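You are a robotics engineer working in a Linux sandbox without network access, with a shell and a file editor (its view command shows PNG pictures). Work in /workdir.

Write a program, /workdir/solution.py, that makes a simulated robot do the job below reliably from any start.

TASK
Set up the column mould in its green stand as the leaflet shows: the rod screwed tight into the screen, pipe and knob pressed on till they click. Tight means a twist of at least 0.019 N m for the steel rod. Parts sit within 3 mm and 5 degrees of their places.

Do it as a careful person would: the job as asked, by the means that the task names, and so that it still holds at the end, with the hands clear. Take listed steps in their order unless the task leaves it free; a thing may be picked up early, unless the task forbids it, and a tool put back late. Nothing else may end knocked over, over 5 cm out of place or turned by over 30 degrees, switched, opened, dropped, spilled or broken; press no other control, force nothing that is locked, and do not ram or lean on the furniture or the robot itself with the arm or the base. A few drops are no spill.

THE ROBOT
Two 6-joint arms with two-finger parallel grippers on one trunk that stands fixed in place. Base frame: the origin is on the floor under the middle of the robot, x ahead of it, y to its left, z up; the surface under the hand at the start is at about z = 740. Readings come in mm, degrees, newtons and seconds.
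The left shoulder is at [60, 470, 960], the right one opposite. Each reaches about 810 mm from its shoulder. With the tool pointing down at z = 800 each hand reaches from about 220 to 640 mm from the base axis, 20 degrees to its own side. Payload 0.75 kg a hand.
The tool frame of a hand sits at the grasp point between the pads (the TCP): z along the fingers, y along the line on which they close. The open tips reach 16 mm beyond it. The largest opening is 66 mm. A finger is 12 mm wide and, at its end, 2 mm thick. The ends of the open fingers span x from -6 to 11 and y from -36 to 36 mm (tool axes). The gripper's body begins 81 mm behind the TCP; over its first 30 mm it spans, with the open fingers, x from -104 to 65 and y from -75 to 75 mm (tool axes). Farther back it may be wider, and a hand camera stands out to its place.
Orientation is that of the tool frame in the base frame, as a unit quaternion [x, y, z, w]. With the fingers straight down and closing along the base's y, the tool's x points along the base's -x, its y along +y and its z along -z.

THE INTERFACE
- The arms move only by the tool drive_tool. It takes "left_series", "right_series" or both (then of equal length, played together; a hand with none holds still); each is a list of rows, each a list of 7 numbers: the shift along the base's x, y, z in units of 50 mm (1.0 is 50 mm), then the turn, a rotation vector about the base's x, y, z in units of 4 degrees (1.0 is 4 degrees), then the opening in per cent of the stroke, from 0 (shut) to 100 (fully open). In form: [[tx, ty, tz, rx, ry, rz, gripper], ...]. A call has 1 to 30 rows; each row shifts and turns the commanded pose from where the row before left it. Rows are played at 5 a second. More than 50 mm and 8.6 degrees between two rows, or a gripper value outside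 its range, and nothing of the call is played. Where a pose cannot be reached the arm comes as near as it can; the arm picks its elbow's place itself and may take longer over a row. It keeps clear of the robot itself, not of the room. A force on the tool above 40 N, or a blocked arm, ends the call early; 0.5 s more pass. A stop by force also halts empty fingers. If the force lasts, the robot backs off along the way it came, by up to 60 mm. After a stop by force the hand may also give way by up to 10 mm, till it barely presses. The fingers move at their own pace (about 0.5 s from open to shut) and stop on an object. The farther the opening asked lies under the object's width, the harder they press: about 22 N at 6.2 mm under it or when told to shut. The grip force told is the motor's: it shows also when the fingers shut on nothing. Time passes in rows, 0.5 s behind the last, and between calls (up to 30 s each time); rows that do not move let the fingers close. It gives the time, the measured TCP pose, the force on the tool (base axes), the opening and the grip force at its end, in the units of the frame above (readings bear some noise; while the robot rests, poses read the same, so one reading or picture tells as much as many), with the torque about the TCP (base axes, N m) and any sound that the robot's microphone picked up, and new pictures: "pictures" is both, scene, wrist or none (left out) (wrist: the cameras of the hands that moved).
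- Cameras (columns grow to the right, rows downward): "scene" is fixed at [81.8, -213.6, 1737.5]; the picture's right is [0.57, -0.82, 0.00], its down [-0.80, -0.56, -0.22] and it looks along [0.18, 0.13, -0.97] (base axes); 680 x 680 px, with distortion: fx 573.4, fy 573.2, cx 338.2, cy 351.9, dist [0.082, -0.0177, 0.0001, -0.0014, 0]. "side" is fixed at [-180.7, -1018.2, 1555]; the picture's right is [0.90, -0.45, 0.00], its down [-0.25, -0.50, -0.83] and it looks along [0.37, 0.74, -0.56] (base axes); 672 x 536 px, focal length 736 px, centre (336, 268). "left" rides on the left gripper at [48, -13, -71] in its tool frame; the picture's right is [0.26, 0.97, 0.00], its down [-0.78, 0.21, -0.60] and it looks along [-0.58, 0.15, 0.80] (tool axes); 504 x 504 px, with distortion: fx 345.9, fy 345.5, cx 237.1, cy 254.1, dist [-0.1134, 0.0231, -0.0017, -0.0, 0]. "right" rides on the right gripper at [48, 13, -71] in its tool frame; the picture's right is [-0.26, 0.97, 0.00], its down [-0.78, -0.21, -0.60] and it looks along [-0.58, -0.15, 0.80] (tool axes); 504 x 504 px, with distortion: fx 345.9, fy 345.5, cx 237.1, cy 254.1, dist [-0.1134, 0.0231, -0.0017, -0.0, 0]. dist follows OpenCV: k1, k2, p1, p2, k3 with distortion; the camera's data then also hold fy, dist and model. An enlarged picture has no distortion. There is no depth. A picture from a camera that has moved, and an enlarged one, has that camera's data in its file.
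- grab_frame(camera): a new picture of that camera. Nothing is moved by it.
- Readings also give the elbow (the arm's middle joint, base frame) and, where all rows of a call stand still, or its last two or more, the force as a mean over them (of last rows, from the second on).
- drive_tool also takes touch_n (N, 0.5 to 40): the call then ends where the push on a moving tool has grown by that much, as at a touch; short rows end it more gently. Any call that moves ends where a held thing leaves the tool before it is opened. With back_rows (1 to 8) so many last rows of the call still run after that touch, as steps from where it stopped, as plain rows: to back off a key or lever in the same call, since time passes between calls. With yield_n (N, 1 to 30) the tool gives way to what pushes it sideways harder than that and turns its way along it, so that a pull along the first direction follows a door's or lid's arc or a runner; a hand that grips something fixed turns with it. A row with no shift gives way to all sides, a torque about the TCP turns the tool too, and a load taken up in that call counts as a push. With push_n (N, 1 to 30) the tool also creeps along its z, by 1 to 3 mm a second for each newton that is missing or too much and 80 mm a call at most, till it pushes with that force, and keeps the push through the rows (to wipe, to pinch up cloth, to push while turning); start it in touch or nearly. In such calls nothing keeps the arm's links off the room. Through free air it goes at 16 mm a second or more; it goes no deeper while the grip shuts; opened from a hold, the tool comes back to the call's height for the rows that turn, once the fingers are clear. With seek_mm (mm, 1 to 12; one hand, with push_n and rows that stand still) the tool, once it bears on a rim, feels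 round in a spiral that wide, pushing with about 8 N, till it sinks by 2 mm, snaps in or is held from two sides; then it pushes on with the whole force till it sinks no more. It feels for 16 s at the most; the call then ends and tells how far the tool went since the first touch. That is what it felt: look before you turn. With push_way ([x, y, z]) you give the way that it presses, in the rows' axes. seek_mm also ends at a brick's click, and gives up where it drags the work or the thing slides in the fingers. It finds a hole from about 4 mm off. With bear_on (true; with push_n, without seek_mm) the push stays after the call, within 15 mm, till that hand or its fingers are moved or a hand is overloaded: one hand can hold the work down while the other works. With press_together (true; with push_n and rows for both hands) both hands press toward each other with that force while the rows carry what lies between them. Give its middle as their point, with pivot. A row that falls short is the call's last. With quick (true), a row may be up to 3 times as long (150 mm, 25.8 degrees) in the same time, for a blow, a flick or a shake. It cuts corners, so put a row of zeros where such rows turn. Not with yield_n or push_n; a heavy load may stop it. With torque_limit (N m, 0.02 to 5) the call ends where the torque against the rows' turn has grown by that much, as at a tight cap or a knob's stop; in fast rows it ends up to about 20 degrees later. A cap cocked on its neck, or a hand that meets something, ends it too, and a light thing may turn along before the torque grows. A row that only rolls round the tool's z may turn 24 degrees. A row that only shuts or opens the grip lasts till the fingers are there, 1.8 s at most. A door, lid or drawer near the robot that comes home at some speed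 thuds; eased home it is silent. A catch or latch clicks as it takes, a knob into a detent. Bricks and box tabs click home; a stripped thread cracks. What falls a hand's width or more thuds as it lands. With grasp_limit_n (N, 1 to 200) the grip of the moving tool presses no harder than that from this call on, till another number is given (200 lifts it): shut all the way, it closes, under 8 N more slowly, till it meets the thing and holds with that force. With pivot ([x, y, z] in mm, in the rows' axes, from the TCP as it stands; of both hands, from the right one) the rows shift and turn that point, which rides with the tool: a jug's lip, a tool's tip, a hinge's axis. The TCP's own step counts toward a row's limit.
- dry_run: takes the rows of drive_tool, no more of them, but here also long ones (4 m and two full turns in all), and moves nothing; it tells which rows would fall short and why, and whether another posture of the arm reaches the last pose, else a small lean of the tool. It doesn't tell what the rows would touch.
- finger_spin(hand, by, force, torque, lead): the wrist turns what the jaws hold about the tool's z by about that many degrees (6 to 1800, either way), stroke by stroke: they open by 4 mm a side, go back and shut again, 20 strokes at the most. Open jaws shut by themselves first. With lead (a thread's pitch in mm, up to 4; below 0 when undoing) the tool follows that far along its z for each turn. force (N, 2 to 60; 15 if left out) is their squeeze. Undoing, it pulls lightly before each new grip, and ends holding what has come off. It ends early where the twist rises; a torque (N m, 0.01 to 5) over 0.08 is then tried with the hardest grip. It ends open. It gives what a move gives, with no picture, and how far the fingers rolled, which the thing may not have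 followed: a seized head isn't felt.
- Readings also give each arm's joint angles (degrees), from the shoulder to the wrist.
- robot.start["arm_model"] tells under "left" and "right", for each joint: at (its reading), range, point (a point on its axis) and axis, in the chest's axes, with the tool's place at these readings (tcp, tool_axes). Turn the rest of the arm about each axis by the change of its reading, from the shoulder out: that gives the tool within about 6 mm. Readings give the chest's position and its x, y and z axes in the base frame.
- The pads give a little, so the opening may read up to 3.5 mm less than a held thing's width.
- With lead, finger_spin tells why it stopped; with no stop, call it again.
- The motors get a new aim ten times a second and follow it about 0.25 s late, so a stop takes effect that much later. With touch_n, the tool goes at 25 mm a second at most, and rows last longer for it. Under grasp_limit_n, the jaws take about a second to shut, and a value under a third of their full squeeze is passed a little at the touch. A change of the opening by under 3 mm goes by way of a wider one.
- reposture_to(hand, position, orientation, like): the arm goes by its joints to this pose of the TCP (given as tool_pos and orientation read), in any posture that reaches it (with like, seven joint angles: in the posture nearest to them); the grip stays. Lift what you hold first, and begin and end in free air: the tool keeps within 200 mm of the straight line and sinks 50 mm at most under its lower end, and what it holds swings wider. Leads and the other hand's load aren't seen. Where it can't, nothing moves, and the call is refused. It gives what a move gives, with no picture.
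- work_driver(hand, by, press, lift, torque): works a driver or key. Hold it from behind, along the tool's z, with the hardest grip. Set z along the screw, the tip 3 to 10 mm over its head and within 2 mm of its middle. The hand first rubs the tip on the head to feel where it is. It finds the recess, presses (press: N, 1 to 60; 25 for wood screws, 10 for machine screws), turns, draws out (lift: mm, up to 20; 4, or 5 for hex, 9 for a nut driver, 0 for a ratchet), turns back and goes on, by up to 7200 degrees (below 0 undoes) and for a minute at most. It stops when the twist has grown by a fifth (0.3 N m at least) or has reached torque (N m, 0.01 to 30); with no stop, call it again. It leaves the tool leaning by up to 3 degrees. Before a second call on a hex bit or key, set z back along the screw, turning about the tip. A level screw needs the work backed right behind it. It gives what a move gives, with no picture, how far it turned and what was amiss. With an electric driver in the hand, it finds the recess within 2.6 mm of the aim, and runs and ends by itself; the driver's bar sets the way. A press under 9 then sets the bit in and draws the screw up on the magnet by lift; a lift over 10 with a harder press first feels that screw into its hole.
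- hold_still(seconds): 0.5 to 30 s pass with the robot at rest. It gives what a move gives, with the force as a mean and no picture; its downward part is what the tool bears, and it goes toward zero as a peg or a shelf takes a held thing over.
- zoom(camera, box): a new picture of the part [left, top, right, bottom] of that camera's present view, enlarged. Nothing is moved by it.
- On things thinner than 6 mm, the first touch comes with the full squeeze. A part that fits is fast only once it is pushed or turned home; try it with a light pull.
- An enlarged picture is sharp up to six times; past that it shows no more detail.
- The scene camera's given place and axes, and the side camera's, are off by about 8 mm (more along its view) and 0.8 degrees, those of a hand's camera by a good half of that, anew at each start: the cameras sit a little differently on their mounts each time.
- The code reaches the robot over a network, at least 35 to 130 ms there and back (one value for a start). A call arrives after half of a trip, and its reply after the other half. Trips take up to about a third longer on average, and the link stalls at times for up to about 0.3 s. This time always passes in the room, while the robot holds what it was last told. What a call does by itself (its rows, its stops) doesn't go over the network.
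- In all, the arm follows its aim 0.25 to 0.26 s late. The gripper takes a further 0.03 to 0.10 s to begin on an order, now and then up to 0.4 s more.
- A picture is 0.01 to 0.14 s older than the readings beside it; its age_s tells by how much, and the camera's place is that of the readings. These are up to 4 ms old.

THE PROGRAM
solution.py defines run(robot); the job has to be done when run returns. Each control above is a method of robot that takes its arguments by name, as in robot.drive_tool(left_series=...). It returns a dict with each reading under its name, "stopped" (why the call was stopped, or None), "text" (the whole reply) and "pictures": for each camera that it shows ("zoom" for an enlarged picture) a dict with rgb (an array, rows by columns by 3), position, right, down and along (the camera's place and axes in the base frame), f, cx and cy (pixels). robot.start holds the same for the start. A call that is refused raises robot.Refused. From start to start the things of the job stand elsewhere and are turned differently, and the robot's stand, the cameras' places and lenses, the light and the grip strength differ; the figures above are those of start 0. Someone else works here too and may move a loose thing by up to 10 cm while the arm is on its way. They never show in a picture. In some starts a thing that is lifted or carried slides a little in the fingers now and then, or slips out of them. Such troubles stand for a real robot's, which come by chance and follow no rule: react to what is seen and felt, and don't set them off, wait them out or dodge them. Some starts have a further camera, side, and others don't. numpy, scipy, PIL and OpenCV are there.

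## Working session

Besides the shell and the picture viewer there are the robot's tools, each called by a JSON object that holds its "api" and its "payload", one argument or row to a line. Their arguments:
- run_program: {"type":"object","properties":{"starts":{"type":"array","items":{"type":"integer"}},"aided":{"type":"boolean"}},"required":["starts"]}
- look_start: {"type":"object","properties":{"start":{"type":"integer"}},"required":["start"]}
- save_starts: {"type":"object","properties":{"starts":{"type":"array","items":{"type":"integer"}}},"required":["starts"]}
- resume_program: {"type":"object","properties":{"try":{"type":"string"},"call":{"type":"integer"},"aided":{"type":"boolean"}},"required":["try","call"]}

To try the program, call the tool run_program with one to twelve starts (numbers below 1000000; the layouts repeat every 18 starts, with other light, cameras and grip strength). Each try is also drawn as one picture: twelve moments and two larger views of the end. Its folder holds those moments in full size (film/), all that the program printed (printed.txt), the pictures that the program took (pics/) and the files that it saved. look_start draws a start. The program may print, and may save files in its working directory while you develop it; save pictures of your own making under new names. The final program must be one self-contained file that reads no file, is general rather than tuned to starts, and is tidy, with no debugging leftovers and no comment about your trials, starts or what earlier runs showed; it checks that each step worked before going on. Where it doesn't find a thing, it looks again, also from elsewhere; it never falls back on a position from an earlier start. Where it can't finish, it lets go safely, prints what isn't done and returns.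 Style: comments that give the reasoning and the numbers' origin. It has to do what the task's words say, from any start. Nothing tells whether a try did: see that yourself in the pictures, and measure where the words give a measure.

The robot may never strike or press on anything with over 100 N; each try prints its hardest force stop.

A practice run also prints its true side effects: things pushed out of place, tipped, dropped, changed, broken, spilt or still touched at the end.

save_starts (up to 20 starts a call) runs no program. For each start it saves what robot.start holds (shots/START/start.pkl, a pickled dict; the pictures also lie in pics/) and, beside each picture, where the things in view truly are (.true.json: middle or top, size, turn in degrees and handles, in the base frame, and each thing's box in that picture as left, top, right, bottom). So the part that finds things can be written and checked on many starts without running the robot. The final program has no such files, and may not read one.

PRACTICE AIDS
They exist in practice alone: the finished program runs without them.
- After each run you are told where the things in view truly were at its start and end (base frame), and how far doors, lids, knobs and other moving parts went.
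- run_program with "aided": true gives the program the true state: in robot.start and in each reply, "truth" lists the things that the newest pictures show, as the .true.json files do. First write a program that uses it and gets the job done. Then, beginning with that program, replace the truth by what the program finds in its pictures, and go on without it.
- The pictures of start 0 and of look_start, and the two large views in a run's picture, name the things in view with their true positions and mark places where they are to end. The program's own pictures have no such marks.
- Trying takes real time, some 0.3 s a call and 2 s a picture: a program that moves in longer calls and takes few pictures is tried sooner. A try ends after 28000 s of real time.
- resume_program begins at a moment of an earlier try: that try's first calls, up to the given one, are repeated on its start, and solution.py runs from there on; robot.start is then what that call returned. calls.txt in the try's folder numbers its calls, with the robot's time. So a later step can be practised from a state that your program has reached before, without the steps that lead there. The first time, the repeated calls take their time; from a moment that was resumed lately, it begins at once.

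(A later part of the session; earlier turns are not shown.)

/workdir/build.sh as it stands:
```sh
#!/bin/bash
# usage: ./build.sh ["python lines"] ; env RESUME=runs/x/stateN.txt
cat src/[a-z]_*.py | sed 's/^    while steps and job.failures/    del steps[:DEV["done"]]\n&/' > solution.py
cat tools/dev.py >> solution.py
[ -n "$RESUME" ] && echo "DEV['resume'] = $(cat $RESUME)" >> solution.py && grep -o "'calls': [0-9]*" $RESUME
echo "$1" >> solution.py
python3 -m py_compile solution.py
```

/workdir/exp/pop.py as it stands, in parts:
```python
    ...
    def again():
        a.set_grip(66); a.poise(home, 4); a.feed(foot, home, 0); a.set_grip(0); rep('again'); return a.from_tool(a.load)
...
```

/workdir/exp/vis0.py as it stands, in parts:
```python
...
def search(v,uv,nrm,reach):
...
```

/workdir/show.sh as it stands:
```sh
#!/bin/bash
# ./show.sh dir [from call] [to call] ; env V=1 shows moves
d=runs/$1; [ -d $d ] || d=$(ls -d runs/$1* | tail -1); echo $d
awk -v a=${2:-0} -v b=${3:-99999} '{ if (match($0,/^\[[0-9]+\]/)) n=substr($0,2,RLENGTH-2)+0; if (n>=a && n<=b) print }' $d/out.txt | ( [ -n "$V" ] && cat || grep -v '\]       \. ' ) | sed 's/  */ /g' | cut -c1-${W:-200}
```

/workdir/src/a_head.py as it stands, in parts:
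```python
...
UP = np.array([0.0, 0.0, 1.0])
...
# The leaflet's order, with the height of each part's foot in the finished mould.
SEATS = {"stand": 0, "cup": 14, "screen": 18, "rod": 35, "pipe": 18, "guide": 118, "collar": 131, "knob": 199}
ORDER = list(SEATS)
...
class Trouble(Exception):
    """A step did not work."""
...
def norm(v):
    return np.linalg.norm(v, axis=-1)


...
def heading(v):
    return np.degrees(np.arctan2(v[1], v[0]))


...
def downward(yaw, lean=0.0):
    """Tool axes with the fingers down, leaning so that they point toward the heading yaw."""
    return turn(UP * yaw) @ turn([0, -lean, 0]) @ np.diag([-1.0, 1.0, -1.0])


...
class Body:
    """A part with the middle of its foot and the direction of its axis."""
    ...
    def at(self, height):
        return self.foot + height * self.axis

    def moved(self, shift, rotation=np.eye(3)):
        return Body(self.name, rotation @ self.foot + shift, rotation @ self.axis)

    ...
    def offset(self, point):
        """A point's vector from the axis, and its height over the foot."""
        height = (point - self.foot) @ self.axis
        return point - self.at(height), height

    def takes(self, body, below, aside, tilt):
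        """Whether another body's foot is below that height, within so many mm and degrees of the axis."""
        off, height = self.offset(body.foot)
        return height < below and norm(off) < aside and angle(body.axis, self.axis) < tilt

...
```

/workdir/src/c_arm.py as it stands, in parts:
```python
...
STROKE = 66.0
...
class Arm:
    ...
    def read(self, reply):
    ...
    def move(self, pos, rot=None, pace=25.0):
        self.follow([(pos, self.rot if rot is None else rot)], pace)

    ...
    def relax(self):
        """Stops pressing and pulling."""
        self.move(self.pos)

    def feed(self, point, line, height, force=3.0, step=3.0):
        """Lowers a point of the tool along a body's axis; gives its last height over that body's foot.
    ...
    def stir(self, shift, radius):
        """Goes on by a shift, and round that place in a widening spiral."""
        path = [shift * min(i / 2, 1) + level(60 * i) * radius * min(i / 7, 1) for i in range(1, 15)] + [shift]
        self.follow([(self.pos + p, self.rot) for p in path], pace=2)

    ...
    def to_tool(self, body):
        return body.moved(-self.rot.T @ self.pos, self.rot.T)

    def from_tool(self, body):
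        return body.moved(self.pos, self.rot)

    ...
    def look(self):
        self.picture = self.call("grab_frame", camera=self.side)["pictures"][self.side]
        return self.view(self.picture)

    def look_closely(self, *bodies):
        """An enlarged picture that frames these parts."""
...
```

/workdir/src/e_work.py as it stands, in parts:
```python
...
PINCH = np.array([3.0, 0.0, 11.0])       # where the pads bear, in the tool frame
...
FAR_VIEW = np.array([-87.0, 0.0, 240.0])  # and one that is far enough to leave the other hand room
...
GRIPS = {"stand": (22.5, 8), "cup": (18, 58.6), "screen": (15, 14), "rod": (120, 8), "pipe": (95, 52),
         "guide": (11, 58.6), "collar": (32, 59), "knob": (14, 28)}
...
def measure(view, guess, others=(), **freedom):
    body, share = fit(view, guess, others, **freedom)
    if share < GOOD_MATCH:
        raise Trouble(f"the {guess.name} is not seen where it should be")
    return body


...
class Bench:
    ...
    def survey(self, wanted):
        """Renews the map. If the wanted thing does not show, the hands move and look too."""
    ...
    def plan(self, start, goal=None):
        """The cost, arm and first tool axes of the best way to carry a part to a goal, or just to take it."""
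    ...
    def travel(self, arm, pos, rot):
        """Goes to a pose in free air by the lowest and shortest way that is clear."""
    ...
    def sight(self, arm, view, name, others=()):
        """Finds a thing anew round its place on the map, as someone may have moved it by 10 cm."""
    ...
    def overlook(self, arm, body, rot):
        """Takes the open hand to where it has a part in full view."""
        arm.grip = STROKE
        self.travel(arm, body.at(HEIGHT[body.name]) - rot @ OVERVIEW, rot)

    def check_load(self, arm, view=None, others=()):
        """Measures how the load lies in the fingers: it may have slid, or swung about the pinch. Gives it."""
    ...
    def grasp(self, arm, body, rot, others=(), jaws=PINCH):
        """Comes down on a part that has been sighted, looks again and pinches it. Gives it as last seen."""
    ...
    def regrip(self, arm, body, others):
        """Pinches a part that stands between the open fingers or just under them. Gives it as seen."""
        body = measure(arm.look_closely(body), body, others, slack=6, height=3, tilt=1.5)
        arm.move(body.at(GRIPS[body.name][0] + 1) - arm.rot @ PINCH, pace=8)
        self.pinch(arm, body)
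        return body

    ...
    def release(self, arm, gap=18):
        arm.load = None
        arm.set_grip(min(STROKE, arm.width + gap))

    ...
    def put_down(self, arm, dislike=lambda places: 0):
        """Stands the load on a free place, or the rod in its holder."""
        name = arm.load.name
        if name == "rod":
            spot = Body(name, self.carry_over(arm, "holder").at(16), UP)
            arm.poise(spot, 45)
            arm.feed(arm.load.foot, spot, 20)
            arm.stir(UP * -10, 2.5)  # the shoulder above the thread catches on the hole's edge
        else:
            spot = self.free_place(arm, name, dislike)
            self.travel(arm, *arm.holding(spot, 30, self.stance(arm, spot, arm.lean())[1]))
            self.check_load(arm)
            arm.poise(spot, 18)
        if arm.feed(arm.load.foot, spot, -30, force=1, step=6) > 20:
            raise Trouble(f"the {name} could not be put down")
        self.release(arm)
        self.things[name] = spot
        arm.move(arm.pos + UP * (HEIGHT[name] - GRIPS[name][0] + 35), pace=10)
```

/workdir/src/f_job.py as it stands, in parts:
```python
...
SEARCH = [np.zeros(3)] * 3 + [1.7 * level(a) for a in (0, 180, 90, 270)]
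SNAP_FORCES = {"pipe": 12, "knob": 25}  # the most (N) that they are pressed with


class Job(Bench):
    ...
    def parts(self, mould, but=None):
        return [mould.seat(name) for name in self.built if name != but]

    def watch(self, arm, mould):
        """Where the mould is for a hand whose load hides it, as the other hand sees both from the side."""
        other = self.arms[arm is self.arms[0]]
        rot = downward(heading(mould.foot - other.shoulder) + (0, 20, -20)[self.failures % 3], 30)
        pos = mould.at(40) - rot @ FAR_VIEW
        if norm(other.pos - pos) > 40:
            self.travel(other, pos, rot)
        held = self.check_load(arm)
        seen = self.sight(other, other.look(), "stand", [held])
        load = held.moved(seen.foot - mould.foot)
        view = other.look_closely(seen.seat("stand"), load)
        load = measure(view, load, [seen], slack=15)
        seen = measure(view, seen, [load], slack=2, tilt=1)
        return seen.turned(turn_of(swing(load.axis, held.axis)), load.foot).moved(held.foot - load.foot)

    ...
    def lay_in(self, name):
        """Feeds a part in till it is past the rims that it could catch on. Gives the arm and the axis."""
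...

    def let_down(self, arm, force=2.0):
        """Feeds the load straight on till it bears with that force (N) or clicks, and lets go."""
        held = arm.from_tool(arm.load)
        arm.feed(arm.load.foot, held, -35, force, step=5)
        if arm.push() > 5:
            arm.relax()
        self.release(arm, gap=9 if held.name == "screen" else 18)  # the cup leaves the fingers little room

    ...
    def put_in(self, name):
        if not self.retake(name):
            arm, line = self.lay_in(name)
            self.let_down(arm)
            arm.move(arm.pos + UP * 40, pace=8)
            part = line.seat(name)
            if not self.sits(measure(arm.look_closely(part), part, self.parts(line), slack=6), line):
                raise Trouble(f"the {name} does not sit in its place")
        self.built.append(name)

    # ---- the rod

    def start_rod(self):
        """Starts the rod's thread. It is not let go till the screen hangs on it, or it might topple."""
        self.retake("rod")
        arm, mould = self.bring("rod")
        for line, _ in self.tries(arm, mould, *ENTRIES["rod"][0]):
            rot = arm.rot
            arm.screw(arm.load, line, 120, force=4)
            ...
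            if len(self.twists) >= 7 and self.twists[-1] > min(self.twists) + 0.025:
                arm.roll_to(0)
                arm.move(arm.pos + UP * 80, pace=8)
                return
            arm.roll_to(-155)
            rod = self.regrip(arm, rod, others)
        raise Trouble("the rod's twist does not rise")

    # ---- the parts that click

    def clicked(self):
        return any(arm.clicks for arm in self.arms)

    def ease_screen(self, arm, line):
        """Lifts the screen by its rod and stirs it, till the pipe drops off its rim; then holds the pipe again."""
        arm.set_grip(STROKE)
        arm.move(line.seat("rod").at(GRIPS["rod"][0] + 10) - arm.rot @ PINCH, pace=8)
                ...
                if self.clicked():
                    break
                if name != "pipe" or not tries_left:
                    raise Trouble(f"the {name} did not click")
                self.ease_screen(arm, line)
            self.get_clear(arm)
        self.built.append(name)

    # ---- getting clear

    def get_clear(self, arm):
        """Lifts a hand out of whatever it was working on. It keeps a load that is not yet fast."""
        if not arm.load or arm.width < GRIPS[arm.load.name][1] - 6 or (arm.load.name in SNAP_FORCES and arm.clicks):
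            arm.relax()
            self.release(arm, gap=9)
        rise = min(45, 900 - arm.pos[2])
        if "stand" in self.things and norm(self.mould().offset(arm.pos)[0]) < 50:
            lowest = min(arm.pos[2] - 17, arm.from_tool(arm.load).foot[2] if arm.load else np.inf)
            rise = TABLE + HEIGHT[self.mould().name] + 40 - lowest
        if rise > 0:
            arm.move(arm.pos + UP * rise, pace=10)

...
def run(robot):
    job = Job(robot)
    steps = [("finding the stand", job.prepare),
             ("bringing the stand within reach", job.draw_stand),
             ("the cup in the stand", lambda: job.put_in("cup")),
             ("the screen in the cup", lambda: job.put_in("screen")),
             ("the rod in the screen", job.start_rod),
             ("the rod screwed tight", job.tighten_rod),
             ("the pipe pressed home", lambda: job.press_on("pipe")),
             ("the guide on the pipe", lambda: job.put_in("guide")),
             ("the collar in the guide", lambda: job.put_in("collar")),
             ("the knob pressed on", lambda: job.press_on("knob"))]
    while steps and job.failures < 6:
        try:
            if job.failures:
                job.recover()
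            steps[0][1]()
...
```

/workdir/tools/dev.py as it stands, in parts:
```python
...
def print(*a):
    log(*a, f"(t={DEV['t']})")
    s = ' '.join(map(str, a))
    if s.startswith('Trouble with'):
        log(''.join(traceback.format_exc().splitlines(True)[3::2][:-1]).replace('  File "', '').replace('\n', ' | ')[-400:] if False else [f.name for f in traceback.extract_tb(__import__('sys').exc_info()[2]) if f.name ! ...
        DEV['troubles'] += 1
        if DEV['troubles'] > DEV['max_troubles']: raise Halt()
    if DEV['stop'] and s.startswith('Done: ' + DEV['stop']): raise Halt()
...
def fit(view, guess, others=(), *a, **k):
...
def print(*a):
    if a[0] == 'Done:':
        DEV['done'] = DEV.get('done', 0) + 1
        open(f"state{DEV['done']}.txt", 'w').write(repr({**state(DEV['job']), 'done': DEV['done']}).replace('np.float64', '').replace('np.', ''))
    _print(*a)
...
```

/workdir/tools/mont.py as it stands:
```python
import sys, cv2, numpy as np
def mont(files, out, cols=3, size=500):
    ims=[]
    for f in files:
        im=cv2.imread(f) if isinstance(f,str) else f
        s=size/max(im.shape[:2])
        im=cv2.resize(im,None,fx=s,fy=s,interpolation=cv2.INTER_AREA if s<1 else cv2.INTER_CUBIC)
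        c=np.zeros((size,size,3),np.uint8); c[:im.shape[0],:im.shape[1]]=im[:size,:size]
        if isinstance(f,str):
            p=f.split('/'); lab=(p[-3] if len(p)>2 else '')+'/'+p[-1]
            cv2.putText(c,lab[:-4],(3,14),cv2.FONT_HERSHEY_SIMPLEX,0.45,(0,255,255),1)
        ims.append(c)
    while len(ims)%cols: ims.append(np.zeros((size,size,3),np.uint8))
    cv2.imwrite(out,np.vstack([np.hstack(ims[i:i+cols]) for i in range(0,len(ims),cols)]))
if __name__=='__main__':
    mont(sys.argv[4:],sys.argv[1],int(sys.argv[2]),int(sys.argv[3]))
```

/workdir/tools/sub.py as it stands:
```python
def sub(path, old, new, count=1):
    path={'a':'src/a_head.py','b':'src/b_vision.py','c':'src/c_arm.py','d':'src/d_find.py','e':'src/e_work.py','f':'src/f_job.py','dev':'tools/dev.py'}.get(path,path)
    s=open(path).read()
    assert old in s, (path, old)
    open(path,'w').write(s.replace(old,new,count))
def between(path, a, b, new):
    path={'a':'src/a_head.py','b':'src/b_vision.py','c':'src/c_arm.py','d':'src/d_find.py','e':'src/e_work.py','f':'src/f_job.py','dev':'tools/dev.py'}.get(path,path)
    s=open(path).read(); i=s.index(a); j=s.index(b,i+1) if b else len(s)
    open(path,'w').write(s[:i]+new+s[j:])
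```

```bash
cd /workdir && python3 - <<'EOF'
exec(open('tools/sub.py').read())
sub('f', '''SNAP_FORCES = {"pipe": 12, "knob": 25}  # the most (N) that they are pressed with
''', '''CLICKING = ("pipe", "knob")
SNAP_FORCE = 8  # the most (N) that these are pressed with at first; they click at 2 to 5 N
''')
between('f', "    def watch(self", "        load = held.moved(", '''    def side_view(self, arm, others=()):
        """The mould as a hand sees it from the side."""
        mould = self.mould()
        rot = downward(heading(mould.foot - arm.shoulder) + (0, 20, -20)[self.failures % 3], 30)
        pos = mould.at(40) - rot @ FAR_VIEW
        if norm(arm.pos - pos) > 40 or arm.grip < STROKE:
            arm.grip = STROKE
            self.travel(arm, pos, rot)
        return self.sight(arm, arm.look(), "stand", others)

    def watch(self, arm, mould):
        """Where the mould is for a hand whose load hides it, as the other hand sees them both."""
        other, held = self.arms[arm is self.arms[0]], self.check_load(arm)
        seen = self.side_view(other, [held])
''')
between('f', "    def let_down(self", "    # ---- the rod", '''    def let_down(self, arm, force):
        """Feeds the load straight on till it bears with that force (N), and lets go. True if it clicked."""
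        heard = len(self.sounds)
        arm.feed(arm.load.foot, arm.from_tool(arm.load), -20, force, step=2)
        if "snap" not in self.sounds[heard:]:
            arm.relax()
        self.release(arm)
        return "snap" in self.sounds[heard:]

    def sits(self, part, line):
        """Whether a part is in its place; the screen has 4 mm of play till the pipe is in."""
        return line.takes(part, SEATS[part.name] + 2.5, aside=6.5 if part.name == "screen" else 4, tilt=5)

    def inspect(self, name):
        """Looks for a part in the mould. Gives the arm and axes to pinch it, the mould, and the part or None."""
        seat = self.mould().seat(name)
        _, arm, rot = self.plan(seat, seat)
        mould = self.side_view(arm, [] if name in self.built else [seat])
        seat = mould.seat(name)
        part, share = fit(arm.look_closely(seat), seat, self.parts(mould, but=name), slack=10, tilt=5)
        # A better match than usual is asked, as the mould has other rims of the same size.
        return arm, rot, mould, part if share > 0.72 else None

    def take_hold(self, arm, rot, mould, part):
        self.overlook(arm, Body("mould to " + max(part.name, self.built[-1], key=ORDER.index), mould.foot, UP), rot)
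        arm.load = arm.to_tool(self.grasp(arm, part, rot, self.parts(mould, but=part.name)))

    def retake(self, name):
        """Looks in the mould for a part that is missing. True if it sits; else it is taken out."""
        if name in self.things or not self.failures or any(arm.load for arm in self.arms):
            return False
        self.survey("stand")
        if name != "rod" and name in self.things and norm(self.things[name].foot - self.mould().foot) > 100:
            return False
        self.things.pop(name, None)
        arm, rot, mould, part = self.inspect(name)
        if part and name != "rod" and self.sits(part, mould):
            return True
        if part:
            self.take_hold(arm, rot, mould, part)
            self.get_clear(arm)
        return False

    def ease_screen(self, arm, line):
        """Lifts the screen by its rod and stirs it, till the pipe drops off its rim; then holds the pipe again."""
        arm.move(line.seat("rod").at(GRIPS["rod"][0] + 15) - arm.rot @ PINCH, pace=8)
        rod = self.regrip(arm, line.seat("rod"), [line.seat("pipe")])
        foot = arm.to_tool(rod).foot
        arm.stir(UP * 9 - line.offset(rod.foot)[0], 4)
        arm.feed(foot, line, SEATS["rod"] - 8, force=1, step=5)
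        self.release(arm, gap=STROKE)
        arm.load = arm.to_tool(self.regrip(arm, line.seat("pipe"), self.parts(line)))

    def put_in(self, name):
        """Puts a part in its place. One that does not click falls its last 2 mm, so as not to jolt the rest."""
        if not self.retake(name):
            heard = len(self.sounds)
            arm, line = self.lay_in(name)
            arm.feed(arm.load.foot, line, SEATS[name] + 2, force=0)
            for count in range({"pipe": 4, "knob": 1}.get(name, 0)):
                if count and "snap" not in self.sounds[heard:]:
                    self.ease_screen(arm, line)
                if "snap" not in self.sounds[heard:]:
                    self.let_down(arm, SNAP_FORCE + 2 * count)
            if arm.load:
                self.release(arm, gap=9 if name == "screen" else 18)  # the cup leaves the fingers little room
            arm.move(arm.pos + UP * 40, pace=8)
            part = line.seat(name)
            if not self.sits(measure(arm.look_closely(part), part, self.parts(line), slack=6), line):
                raise Trouble(f"the {name} does not sit in its place")
            self.get_clear(arm)
        self.built.append(name)

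    def secure(self):
        """Sees to it that pipe and knob are clicked home: a slight push from the side pops the pipe again."""
        def loose():
            return len({*CLICKING} & {*self.built}) > self.sounds.count("snap") - self.sounds.count("pop")

        for name in ["knob", "collar"] if "knob" in self.built else self.built[-1:]:
            if loose():
                self.survey("stand")
                arm, rot, mould, _ = self.inspect(name)
                self.take_hold(arm, rot, mould, mould.seat(name))
                self.let_down(arm, SNAP_FORCE + 3 * self.failures) if loose() else self.release(arm)
                self.get_clear(arm)
        if loose():
            raise Trouble("a click is missing")

''')
between('f', "    # ---- the parts that click", "    # ---- getting clear", '')
sub('f', "        self.let_down(arm)\n        self.built.append(\"rod\")", "        self.let_down(arm, 2)\n        self.built.append(\"rod\")")
between('f', "    def get_clear(self", "        rise = min(45", '''    def get_clear(self, arm):
        """Lifts a hand out of whatever it was working on. It keeps a load that is not yet in the mould."""
        if arm.grip == 0 and (not arm.load or arm.width < GRIPS[arm.load.name][1] - 6 or self.seated(arm)):
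            arm.relax()
            self.release(arm, gap=9)
''')
sub('f', '''    def get_clear(self, arm):''', '''    def seated(self, arm):
        """Whether a hand holds a part that is fast in the mould, or counts as built."""
        name = arm.load.name
        return name in self.built or name in CLICKING and self.fast() > CLICKING.index(name)

    def get_clear(self, arm):''')
sub('f', '''        def loose():
            return len({*CLICKING} & {*self.built}) > self.sounds.count("snap") - self.sounds.count("pop")

        for name in ["knob", "collar"] if "knob" in self.built else self.built[-1:]:
            if loose():
''', '''        due = sum(name in self.built for name in CLICKING)
        for name in ["knob", "collar"] if "knob" in self.built else self.built[-1:]:
            if self.fast() < due:
''')
sub('f', '''                self.let_down(arm, SNAP_FORCE + 3 * self.failures) if loose() else self.release(arm)
                self.get_clear(arm)
        if loose():
''', '''                if self.fast() < due:
                    self.let_down(arm, SNAP_FORCE + 3 * self.failures)
                self.get_clear(arm)
        if self.fast() < due:
''')
sub('f', '''    def secure(self):''', '''    def fast(self):
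        """How many parts are clicked home, by what has been heard."""
        return self.sounds.count("snap") - self.sounds.count("pop")

    def secure(self):''')
sub('f', '''and lets go. True if it clicked."""''', '''or clicks, and lets go."""''')
sub('f', "that force (N), or clicks", "that force (N) or clicks")
sub('f', '''        self.release(arm)
        return "snap" in self.sounds[heard:]
''', '''        self.release(arm)
''')
between('f', '''             ("the pipe pressed home"''', "    while steps and", '''             ("the pipe in the cup", lambda: job.put_in("pipe")),
             ("the pipe clicked home", job.secure),
             ("the guide on the pipe", lambda: job.put_in("guide")),
             ("the pipe still fast under the guide", job.secure),
             ("the collar in the guide", lambda: job.put_in("collar")),
             ("the pipe still fast under the collar", job.secure),
             ("the knob on the rod", lambda: job.put_in("knob")),
             ("pipe and knob clicked home", job.secure)]
''')
sub('a', '"knob": 199}', '"knob": 198}')
EOF
./build.sh "DEV['max_troubles']=6"
```

```text
(no output)
```

{"api": "run_program", "payload": {
  "starts": [2,4,6,13],
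  "aided": true
}}

```text
start 2: the program ran to its end; ended at 1017 s after 767 calls; force stops 0; side effects: none; picture: runs/043_start2/film.png
truly, at the start (base frame, mm): iron stand middle [520.0, -86.0, 752.0], turned 2.0 degrees; end cup middle [648.0, 33.0, 753.0], turned 3.0 degrees; flower screen middle [565.0, -432.0, 751.0], turned 160.0 degrees; rod guide middle [388.0, -149.0, 750.0], turned -177.0 degrees; pouring collar middle [462.0, 194.0, 760.0], turned -71.0 degrees; steel rod middle [499.0, -249.0, 843.0], turned -92.0 degrees; mould pipe middle [558.0, 43.0, 795.0], turned -173.0 degrees; pull knob middle [365.0, -328.0, 751.0], turned 117.0 degrees; rod holder middle [499.0, -249.0, 764.0], turned -92.0 degrees
truly, at the end (base frame, mm): iron stand middle [401.0, -92.0, 752.0], turned 2.0 degrees; end cup middle [402.0, -92.0, 767.0], turned 14.0 degrees; flower screen middle [401.0, -92.0, 769.0], turned -102.0 degrees; rod guide middle [401.0, -92.0, 869.0], turned -174.0 degrees; pouring collar middle [402.0, -91.0, 891.0], turned -34.0 degrees; steel rod middle [401.0, -92.0, 863.0], turned 130.0 degrees; mould pipe middle [402.0, -92.0, 813.0], turned 123.0 degrees; pull knob middle [401.0, -92.0, 949.0], turned -161.0 degrees; rod holder middle [498.0, -249.0, 764.0], turned -92.0 degrees
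done 14 troubles 0 calls 767 t 1016.6 cpu 129

start 4: the program ran to its end; ended at 893 s after 703 calls; force stops 0; side effects: none; picture: runs/043_start4/film.png
truly, at the start (base frame, mm): iron stand middle [535.0, 41.0, 752.0], turned 89.0 degrees; end cup middle [368.0, 162.0, 753.0], turned 18.0 degrees; flower screen middle [299.0, -231.0, 751.0], turned -180.0 degrees; rod guide middle [450.0, -97.0, 750.0], turned 51.0 degrees; pouring collar middle [576.0, 176.0, 760.0], turned -44.0 degrees; steel rod middle [561.0, -142.0, 843.0], turned -98.0 degrees; mould pipe middle [478.0, 202.0, 795.0], turned 149.0 degrees; pull knob middle [336.0, 41.0, 751.0], turned -154.0 degrees; rod holder middle [561.0, -142.0, 764.0], turned -98.0 degrees
truly, at the end (base frame, mm): iron stand middle [366.0, -80.0, 752.0], turned 78.0 degrees; end cup middle [366.0, -80.0, 767.0], turned -67.0 degrees; flower screen middle [366.0, -80.0, 769.0], turned -76.0 degrees; rod guide middle [366.0, -80.0, 869.0], turned 45.0 degrees; pouring collar middle [366.0, -80.0, 891.0], turned -47.0 degrees; steel rod middle [366.0, -80.0, 863.0], turned -154.0 degrees; mould pipe middle [366.0, -80.0, 813.0], turned 159.0 degrees; pull knob middle [366.0, -80.0, 949.0], turned -88.0 degrees
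done 14 troubles 2 calls 703 t 893.3 cpu 111

start 6: the program ran to its end; ended at 744 s after 515 calls; force stops 0; side effects: none; picture: runs/043_start6/film.png
truly, at the start (base frame, mm): iron stand middle [594.0, -55.0, 752.0], turned -89.0 degrees; end cup middle [405.0, -169.0, 753.0], turned -85.0 degrees; flower screen middle [361.0, -268.0, 751.0], turned 102.0 degrees; rod guide middle [411.0, -350.0, 750.0], turned 75.0 degrees; pouring collar middle [458.0, 69.0, 760.0], turned 126.0 degrees; steel rod middle [562.0, -225.0, 843.0], turned -116.0 degrees; mould pipe middle [527.0, 183.0, 795.0], turned -100.0 degrees; pull knob middle [596.0, -375.0, 751.0], turned -19.0 degrees; rod holder middle [562.0, -225.0, 764.0], turned -116.0 degrees
truly, at the end (base frame, mm): iron stand middle [395.0, -86.0, 752.0], turned -89.0 degrees; end cup middle [395.0, -86.0, 767.0], turned -88.0 degrees; flower screen middle [393.0, -90.0, 769.0], turned -27.0 degrees; rod guide middle [411.0, -350.0, 750.0], turned 75.0 degrees; pouring collar middle [458.0, 69.0, 760.0], turned 126.0 degrees; steel rod middle [393.0, -90.0, 863.0], turned -93.0 degrees; mould pipe middle [418.0, 206.0, 795.0], turned 46.0 degrees; pull knob middle [596.0, -375.0, 751.0], turned -19.0 degrees
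done 6 troubles 6 calls 515 t 744.4 cpu 98

start 13: the program ran to its end; ended at 834 s after 656 calls; force stops 0; side effects: none; picture: runs/043_start13/film.png
truly, at the start (base frame, mm): iron stand middle [425.0, -71.0, 752.0], turned -81.0 degrees; end cup middle [326.0, 74.0, 753.0], turned -83.0 degrees; flower screen middle [561.0, 85.0, 751.0], turned 18.0 degrees; rod guide middle [405.0, -279.0, 750.0], turned 175.0 degrees; pouring collar middle [279.0, 187.0, 760.0], turned -23.0 degrees; steel rod middle [518.0, -253.0, 843.0], turned -73.0 degrees; mould pipe middle [408.0, 95.0, 795.0], turned 177.0 degrees; pull knob middle [458.0, -387.0, 751.0], turned 83.0 degrees; rod holder middle [518.0, -253.0, 764.0], turned -73.0 degrees; column mould leaflet middle [726.0, 14.0, 873.0], turned -91.0 degrees
truly, at the end (base frame, mm): iron stand middle [302.0, -51.0, 752.0], turned -80.0 degrees; end cup middle [302.0, -51.0, 767.0], turned -125.0 degrees; flower screen middle [303.0, -52.0, 769.0], turned 37.0 degrees; rod guide middle [302.0, -51.0, 869.0], turned -156.0 degrees; pouring collar middle [301.0, -50.0, 891.0], turned 25.0 degrees; steel rod middle [303.0, -52.0, 863.0], turned 151.0 degrees; mould pipe middle [302.0, -51.0, 813.0], turned 150.0 degrees; pull knob middle [303.0, -52.0, 949.0], turned 129.0 degrees; rod holder middle [516.0, -254.0, 764.0], turned -73.0 degrees
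done 14 troubles 0 calls 656 t 833.5 cpu 80
```

```bash
cd /workdir; cat > sum.sh <<'EOF'
#!/bin/bash
for d in runs/$1_*; do echo "== $d: $(grep -c Done: $d/out.txt) done"; grep -E "Trouble|!!|Not done|Error|\['run'" $d/out.txt | sed "s/drive_tool stopped=None//; s/approached as far as the arm can//; s/'run', //; s/'<lambda>', //; s/  */ /g" | cut -c1-190; done
EOF
chmod +x sum.sh; ./sum.sh 043
```

```text
== runs/043_start13: 14 done
[478] !! ['heard: snap']
[648] !! ['heard: snap']
== runs/043_start2: 14 done
[517] !! ["right hand out of reach, : row 1 (row 1: the arm can't take that pose from this posture; short by 6.0 mm and 1.0 degrees)"]
[523] !! ['right hand out of reach, : row 2 (row 2: joint 4 at its end (1 is at the shoulder); short by 8.0 mm and 2.0 degrees)']
[581] !! ['heard: snap']
[591] !! ['right hand out of reach, : row 12 (row 12: joint 4 at its end (1 is at the shoulder); short by 9.0 mm and 3.0 degrees)']
[759] !! ['heard: snap']
== runs/043_start4: 14 done
[27] Trouble with bringing the stand within reach: the guide is not seen near its place (t=48.0)
[27] ['draw_stand', 'shift', 'pick', 'sight']
[514] !! ['heard: snap']
[669] Trouble with the knob on the rod: the stand is not seen near its place (t=858.0)
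[669] ['put_in', 'lay_in', 'bring', 'carry_over', 'sight']
[695] !! ['heard: snap']
== runs/043_start6: 6 done
[423] Trouble with the pipe in the cup: the stand is not seen near its place (t=580.3)
[423] ['put_in', 'lay_in', 'bring', 'carry_over', 'sight']
[426] Trouble with the pipe in the cup: the stand is not seen near its place (t=584.3)
[426] ['put_in', 'lay_in', 'bring', 'carry_over', 'sight']
[436] Trouble with the pipe in the cup: the stand is not seen near its place (t=602.3)
[436] ['put_in', 'lay_in', 'bring', 'carry_over', 'sight']
[479] Trouble with the pipe in the cup: the stand is not seen near its place (t=672.1)
[479] ['put_in', 'lay_in', 'bring', 'carry_over', 'sight']
[489] Trouble with the pipe in the cup: the stand is not seen near its place (t=689.8)
[489] ['put_in', 'lay_in', 'bring', 'carry_over', 'sight']
[499] Trouble with the pipe in the cup: the stand is not seen near its place (t=707.5)
[499] ['put_in', 'lay_in', 'bring', 'carry_over', 'sight']
[515] Not done: the pipe in the cup; the pipe clicked home; the guide on the pipe; the pipe still fast under the guide; the collar in the guide; the pipe still fast under the collar; the kno
```

```bash
cd /workdir && W=150 ./show.sh 043_start6 398 500 | grep -E "plan|viewpoint|fit mould|Trouble" | head -16; W=150 ./show.sh 043_start4 22 36 | head -14;  W=150 ./show.sh 043_start4 660 675; V=1 W=150 ./show.sh 043_start2 512 528 | grep -v "load\|skew"; V=1 W=150 ./show.sh 043_start2 586 594; grep -h "screw twist" runs/043_*/out.txt | awk '{printf "%s ", $4} END {print ""}'
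```

```text
[418] viewpoint [-195.8 125.5 0. ] yaw 0 doubt 73.49
[423] fit mould to rod [ 412.7 -108.1 744.9] tilt [-0.3 -0.3] q 0.22 n 23 moved [ 0.9 -12.5 4.9] | stand [395.0, -86.0] z740.0 t0 y-89.0
[423] Trouble with the pipe in the cup: the stand is not seen near its place (t=580.3)
[423] viewpoint [-195.8 125.5 -0.1] yaw 0 doubt 77.66
[426] fit mould to rod [ 410.4 -104.2 742.4] tilt [-0.3 -0. ] q 0.22 n 21 moved [-1.4 -8.5 2.4] | stand [395.0, -86.0] z740.0 t0 y-89.0
[426] Trouble with the pipe in the cup: the stand is not seen near its place (t=584.3)
[431] viewpoint [-195.8 125.5 -0.2] yaw 0 doubt 75.92
[436] fit mould to rod [419.9 -83.3 740.7] tilt [-0.2 -0.2] q 0.23 n 28 moved [ 8.1 12.4 0.7] | stand [395.0, -86.0] z740.0 t0 y-89.0
[436] Trouble with the pipe in the cup: the stand is not seen near its place (t=602.3)
[436] plan pipe [411.8 -95.7]->[411.8 -95.7] right cost 1.3 lean 30 yaw 0
[436] plan pipe [414.3 210.6]->[411.8 -95.7] left cost 5.6 lean 45 yaw -60
[436] plan pipe [414.3 240.6]->[411.8 -95.7] left cost 5.6 lean 45 yaw -60
[436] plan pipe [444.3 210.6]->[411.8 -95.7] left cost 5.6 lean 45 yaw -60
[436] plan pipe [444.3 240.6]->[411.8 -95.7] left cost 5.6 lean 45 yaw -60
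[436] plan pipe [414.3 270.6]->[411.8 -95.7] left cost 5.6 lean 45 yaw 60
[436] plan pipe [474.3 210.6]->[411.8 -95.7] left cost 5.6 lean 45 yaw -60
runs/043_start4
[22] survey stand bias [32.4 14.3] {'holder': [572, -133], 'stand': [7, 9], 'cup': [10, 7], 'screen': [15, 10], 'pipe': [9, 7], 'guide': [10, 11], 'co
[22] plan guide [459.9 -85.7]->[459.9 -85.7] right cost 0.9 lean 20 yaw -30
[27] Trouble with bringing the stand within reach: the guide is not seen near its place (t=48.0)
[27] ['run', 'draw_stand', 'shift', 'pick', 'sight']
[33] survey stand bias [32.4 14.3] {'holder': [570, -133], 'stand': [7, 9], 'cup': [10, 7], 'screen': [15, 10], 'pipe': [9, 7], 'guide': [11, 10], 'co
[33] plan guide [372.4 -87.2]->[372.4 -87.2] right cost 0.1 lean 5 yaw 30
runs/043_start4
[662] feed knob to 14: 13.7 n 5 miss [0.6 0.7] push 0.2 | knob [336.0, 41.0] z740.0 t0 y-154.0
[663] grip right 0 -> 26.2
[665] fit knob [340.6 31.2 751.4] tilt [0.1 0.5] q 0.99 n 115 moved [1.9 2.5 0.7] | knob [337.0, 40.0] z755.0 t1 y-154.0
[665] load knob pinch [-0.5 0.2 0.2] h 13.4 axis [-24.8 -0.5] w 26.2
[665] viewpoint [0. 0. 0.] yaw -0 doubt 0.49
[669] fit knob [380.6 -68.4 976.7] tilt [-0.2 -0.4] q 0.90 n 72 moved [ 0.6 0.6 -0.7] | knob [379.0, -67.0] z978.0 t1 y-119.0
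[669] load knob pinch [ 0.2 0.3 -0.1] h 14.1 axis [-24.5 -0.5] w 26.2
[669] fit mould to collar [378.4 -70.7 740. ] tilt [0. 0.] q 0.00 n 121 moved [0. 0. 0.] | stand [366.0, -80.0] z740.0 t0 y78.0
[669] Trouble with the knob on the rod: the stand is not seen near its place (t=858.0)
[669] ['run', '<lambda>', 'put_in', 'lay_in', 'bring', 'carry_over', 'sight']
[670] viewpoint [0. 0. 0.] yaw 30 doubt 0.46
[673] fit knob [379. -71.2 974.9] tilt [0.2 0.2] q 0.83 n 71 moved [ 0. -0.2 0.1] | knob [378.0, -71.0] z972.0 t2 y-89.0
[673] load knob pinch [ 0.1 0.3 -0.1] h 14.1 axis [-24.7 -0.4] w 26.2
[673] fit mould to collar [367.3 -73.9 742. ] tilt [-0.2 -1.1] q 0.95 n 98 moved [-11.1 -3.2 2. ] | stand [366.0, -80.0] z740.0 t0 y78.0
[674] fit mould to collar [366.2 -74. 742.1] tilt [ 0. -1.1] q 0.91 n 125 moved [-1.1 -0.1 0.1] | stand [366.0, -80.0] z740.0 t0 y78.0
[674] skew right [-1.7 -2.7 -0. ]
runs/043_start2
[512] . move right [ 402. -113.2 888. ] err [ 2.6 -13.2 -10.2] 4.9 F [3.4 0.5 0. ]
[513] fit pipe [ 402.7 -115. 785.6] tilt [2.4 3.7] q 0.97 n 149 moved [ 0.5 0.7 -0.1] | pipe [400.0, -105.0] z781.0 t3 y123.0
[514] fit mould to rod [400.9 -86.2 735.1] tilt [ 0.4 -0.4] q 0.94 n 111 moved [-2. 2.2 -4.9] | stand [401.0, -92.0] z740.0 t0 y2.0
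[515] fit mould to rod [400.9 -86.3 734.3] tilt [ 0.4 -0.4] q 0.95 n 132 moved [ 0. -0.1 -0.8] | stand [401.0, -92.0] z740.0 t0 y2.0
[516] fit pipe [ 399.4 -104. 778. ] tilt [1.4 3.2] q 0.84 n 215 moved [-6.2 3.8 1.5] | pipe [399.0, -105.0] z781.0 t4 y123.0
[516] fit mould to rod [402.2 -87.5 735.8] tilt [ 0. -0.] q 0.90 n 143 moved [-0.1 0.1 -0.2] | stand [401.0, -92.0] z740.0 t0 y2.0
[516] watch off (array([ -2.8, -16.5, 0.2]), np.float64(42.167921326645015)) moved [ 5.4 -4.1 -1.8] | pipe [399.0, -105.0] z781.0 t4 y123.0; cup [400.
[516] takes pipe False off [ -2.8 -16.5] h 42.2<inf tilt 3.5
[517] !! drive_tool stopped=None ["right hand out of reach, approached as far as the arm can: row 1 (row 1: the arm can't take that pose from this pos
[517] . move right [ 403.6 -114.5 887.8] err [ 0.8 -12.2 -18.7] 3.5 F [ 4.8 3.2 -2.9]
[518] . move right [ 401. -104.9 892.9] err [-1.5 -2.6 -3.6] 2.1 F [-2.7 -4. 1.3]
[519] fit pipe [ 401.9 -104. 790.5] tilt [2.3 2.2] q 0.99 n 148 moved [0. 0. 0.] | pipe [398.0, -95.0] z787.0 t2 y122.0
[520] fit mould to rod [400.8 -86.1 733.4] tilt [ 0.2 -0.4] q 0.91 n 113 moved [-1.5 1.6 -6.6] | stand [401.0, -92.0] z740.0 t0 y2.0
[521] fit mould to rod [400.9 -86.2 732.9] tilt [ 0.2 -0.2] q 0.91 n 133 moved [ 0.2 -0.2 -0.6] | stand [401.0, -92.0] z740.0 t0 y2.0
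[522] fit pipe [397.8 -91.9 782. ] tilt [1.4 1.6] q 0.81 n 217 moved [-0.9 0.3 1. ] | pipe [398.0, -95.0] z788.0 t2 y122.0
[522] fit mould to rod [401.6 -87.1 733.6] tilt [0. 0.] q 0.90 n 143 moved [ 0. 0.1 -0.2] | stand [401.0, -92.0] z740.0 t0 y2.0
[522] watch off (array([-3.8, -4.8, 0.1]), np.float64(48.44439073923253)) moved [ 0.1 -0.7 -1.3] | pipe [398.0, -95.0] z788.0 t2 y122.0; cup [400.0, -
[522] takes pipe False off [-3.8 -4.8] h 48.4<inf tilt 2.1
[523] !! drive_tool stopped=None ['right hand out of reach, approached as far as the arm can: row 2 (row 2: joint 4 at its end (1 is at the shoulder);
[523] . move right [ 403.8 -103.4 902.3] err [ 1.2 -0.5 -2.9] 1.1 F [ 0.1 1.4 -2.2]
[524] . move right [ 405.2 -103.2 902.9] err [ 2.7 -0.2 7.7] 3.4 F [3.4 2.7 5.8]
[525] . n pipe miss [2.6 0.1] h 56.0 push -4.6 F [3.3 5.2 1.2] w 50.7 | pipe [403.0, -92.0] z796.0 t2 y122.0
[526] . n pipe miss [ 0.2 -2.1] h 52.7 push -3.4 F [4.9 4.2 2.9] w 50.7 | pipe [401.0, -94.0] z793.0 t2 y122.0
[527] . n pipe miss [-0.6 -0.7] h 49.4 push -1.1 F [3.5 1.2 5.6] w 50.7 | pipe [399.0, -93.0] z789.0 t3 y122.0
[528] . n pipe miss [-1.1 -0.2] h 47.2 push -0.9 F [4.2 1.9 6. ] w 50.7 | pipe [399.0, -92.0] z787.0 t3 y122.0
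[528] feed pipe to 48: 47.2 n 4 miss [-1.1 -0.2] push -0.9 | pipe [399.0, -92.0] z787.0 t3 y122.0
runs/043_start2
[586] . move left [316.9 146.8 967.6] err [ 4.3 -1.7 5.4] 1.3 F [ 8.6 -11.1 -1.9]
[587] . move left [ 318. 311.6 1002. ] err [1.7 2.4 0.9] 1.3 F [ 9.1 -7.5 0.4]
[588] . move left [ 319.9 470.8 1034.6] err [-0.1 0.9 -5.3] 1.1 F [-9.7 -1.4 -7.2]
[589] . move left [ 320.9 470.6 1040.1] err [0.9 0.7 0.2] 0.5 F [ 1.1 0.4 -9.1]
[590] . move right [ 454.8 -102.6 1182.4] err [ 44.8 61.9 141. ] 46.0 F [10.7 9.5 2.8]
[591] !! drive_tool stopped=None ['right hand out of reach, approached as far as the arm can: row 12 (row 12: joint 4 at its end (1 is at the shoulder
[591] . move right [ 365.4 -254.4 1414.3] err [ 0.4 62.9 372.9] 138.3 F [9.5 7.7 5. ]
[592] . move right [ 311.8 -477.5 1040.3] err [-8.2 -7.4 -1.1] 0.7 F [-8.5 2.1 -6.6]
[593] . move right [ 319.4 -469.5 1036.7] err [-0.6 0.6 -3.2] 0.8 F [-9.3 -1.1 -5.8]
[594] survey guide bias [ 7.1 -16.8] {'holder': [4, -12], 'stand': [10, -9], 'collar': [5, -11], 'knob': [6, -7], 'guide': [4, -7]}
[594] plan guide [ 422.1 -473.1]->[ 422.1 -473.1] right cost 0.0 lean 0 yaw 0
[594] plan guide [ 422.1 -473.1]->[ 410.8 -100.6] right cost 0.5 lean 10 yaw 0
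[594] plan guide [ 422.1 -473.1]->[ 422.1 -473.1] right cost 0.0 lean 0 yaw 0
0.090 0.092 0.079 0.069 0.069 0.083 0.119 0.139 0.043 0.070 0.060 0.069 0.050 0.056 0.105 0.095 0.087 0.044 0.034 0.049 0.037 0.055 0.079 0.075 0.060 0.027 0.036 0.034 0.029 0.044 0.079 0.078 
```

```bash
cd /workdir && ls runs/043_start4/pics | head -12; python3 tools/mont.py tmp/a.png 3 420 runs/043_start4/v0669.jpg runs/043_start6/v0423.jpg runs/043_start6/v0479.jpg
```

```text
000_left.json
000_left.png
000_right.json
000_right.png
000_scene.json
000_scene.png
000_side.json
000_side.png
010_scene.json
010_scene.png
011_left.json
011_left.png
```

View /workdir/tmp/a.png

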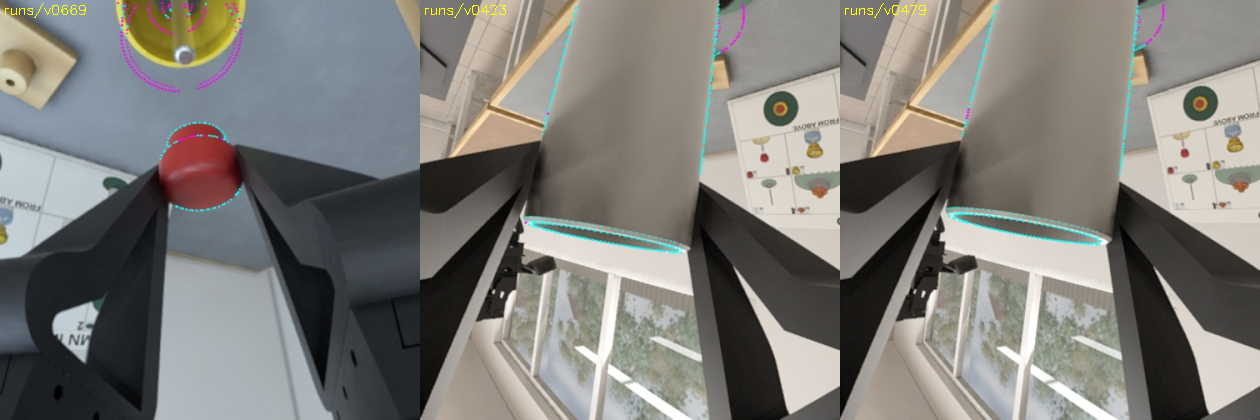

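```bash
cd /workdir && V=1 W=140 ./show.sh 043_start2 470 512 | grep -v "load\|skew\|\. n \|fit" | tail -32; for s in 2 4 6 13; do echo == $s; grep "\. move" runs/043_start$s/out.txt | python3 -c "
import sys,re
for l in sys.stdin:
    m=re.search(r'err \[(.*?)\] ([\d.]+)',l); e=[float(x) for x in m.group(1).split()]
    if (e[0]**2+e[1]**2)**.5>10 or abs(e[2])>20 or float(m.group(2))>3.5: print(re.sub(' +',' ',l.strip())[:90])
" | head -14; done
```

```text
runs/043_start2
[470] . move right [390.5 69.3 877.9] err [1.2 1.3 0.7] 0.3 F [3.3 3.9 5.5]
[477] feed pipe to 95: 93.3 n 7 miss [-0.7 -0.9] push 0.6 | pipe [389.0, 73.0] z740.0 t0 y133.0
[478] grip right 0 -> 51.0
[479] . move right [387.7 65.4 862.6] err [-1. -1.8 -7.8] 0.6 F [-1.9 -3. -8.9]
[480] viewpoint [ -73.2 -220.8 0. ] yaw -0 doubt 26.28
[481] . move right [320.7 -39.8 929.7] err [3.1 2.5 2.5] 0.3 F [ 8.6 13.1 -3.1]
[482] . move right [ 295.8 -179.5 1006.3] err [ 2.6 -0.2 1.5] 0.3 F [ 8. 11.2 1.4]
[483] . move right [ 338. -326.1 1078.5] err [ 0.2 -1.1 -3.8] 1.2 F [-0.2 2. -9.4]
[484] . move right [ 338.8 -325.1 1082.9] err [ 1. -0.1 0.6] 0.4 F [ 1.6 1.5 -4.2]
[487] . move right [ 411.2 -96.7 1079.3] err [-2.5 0.7 -4.3] 0.7 F [-10.9 -11.5 -10. ]
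[488] . move right [ 413.2 -95.5 1076.3] err [-0.5 1.9 2.7] 0.2 F [2. 2.3 5.6]
[498] feed pipe to 60: 59.6 n 10 miss [0.8 0.3] push -1.4 | pipe [407.0, -101.0] z797.0 t19 y126.0
[502] feed pipe to 48: 48.2 n 4 miss [ 0.4 -0. ] push -0.8 | pipe [406.0, -101.0] z785.0 t18 y127.0
[504] . move left [ 318.7 390.1 1023.6] err [-0.1 -0.1 2.7] 0.7 F [12. -2.8 4.9]
[505] . move left [310.1 231.3 974.7] err [-5.2 1.1 -7.9] 1.0 F [-6.7 8.7 -1.9]
[506] . move left [307.4 70.2 938.7] err [-4.4 0. -5.6] 1.3 F [-7.4 11.2 -0.6]
[507] . move left [310.8 68.1 942.8] err [-1. -2.1 -1.5] 0.4 F [ 0.3 -1.1 -7.1]
[510] watch off (array([ -5.4, -23.3, 0.2]), np.float64(51.949892361353776)) moved [-16.5 0.2 1.7] | pipe [406.0, -101.0] z783.0 t18 y126.0;
[510] takes pipe False off [ -5.4 -23.3] h 51.9<inf tilt 18.1
[511] . move right [ 398.1 -102. 902.3] err [-1.6 -1.9 -5.9] 3.4 F [11.4 10.2 -5. ]
[512] . move right [ 402. -113.2 888. ] err [ 2.6 -13.2 -10.2] 4.9 F [3.4 0.5 0. ]
== 2
[117] . move left [384.7 79.2 874.8] err [ -5.3 0.7 -21.6] 1.8 F [-1.5 0.3 -8.4]
[129] . move left [659.8 58.6 803.9] err [14.6 19.4 -0.3] 6.8 F [-20.6 16.1 5.6]
[512] . move right [ 402. -113.2 888. ] err [ 2.6 -13.2 -10.2] 4.9 F [3.4 0.5 0. ]
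[517] . move right [ 403.6 -114.5 887.8] err [ 0.8 -12.2 -18.7] 3.5 F [ 4.8 3.2 -2.9]
[575] . move right [ 384.3 -122.6 839.8] err [-18.4 -16.2 -25.2] 9.5 F [-4.9 -3.5 3.6]
[583] . move right [434.5 -87.6 900.8] err [30.5 18.1 32.5] 13.4 F [-1.6 -1.6 -7.3]
[590] . move right [ 454.8 -102.6 1182.4] err [ 44.8 61.9 141. ] 46.0 F [10.7 9.5 2.8]
[591] . move right [ 365.4 -254.4 1414.3] err [ 0.4 62.9 372.9] 138.3 F [9.5 7.7 5. ]
[592] . move right [ 311.8 -477.5 1040.3] err [-8.2 -7.4 -1.1] 0.7 F [-8.5 2.1 -6.6]
[718] . move right [ 324.4 -310.6 832. ] err [-11.2 -2.4 -11.2] 2.1 F [-6.9 -7.6 2.3]
[732] . move right [ 363.6 -320.5 1033.6] err [-2.1 9. 5.4] 4.5 F [-0.7 -0.2 -8.7]
== 4
[85] . move left [354.8 -98.2 775.1] err [18.6 8.5 6.2] 1.9 F [-3.6 29.5 3.5]
[88] . move left [ 344.4 -101.9 793.8] err [-10.5 -3.8 -16.3] 1.1 F [-0.9 2.9 -6.9]
[139] . move left [367.4 -65.1 797.7] err [ -2.7 4.7 -20.2] 1.8 F [-1.8 1.4 -7. ]
== 6
[74] . move right [385.1 -75.1 771. ] err [10.8 2.2 4.5] 1.5 F [ 15.1 9.7 -13.1]
== 13
[37] . move right [282.2 -35.9 774.6] err [11.7 -3.9 0. ] 1.1 F [16.1 12.6 -9.8]
```

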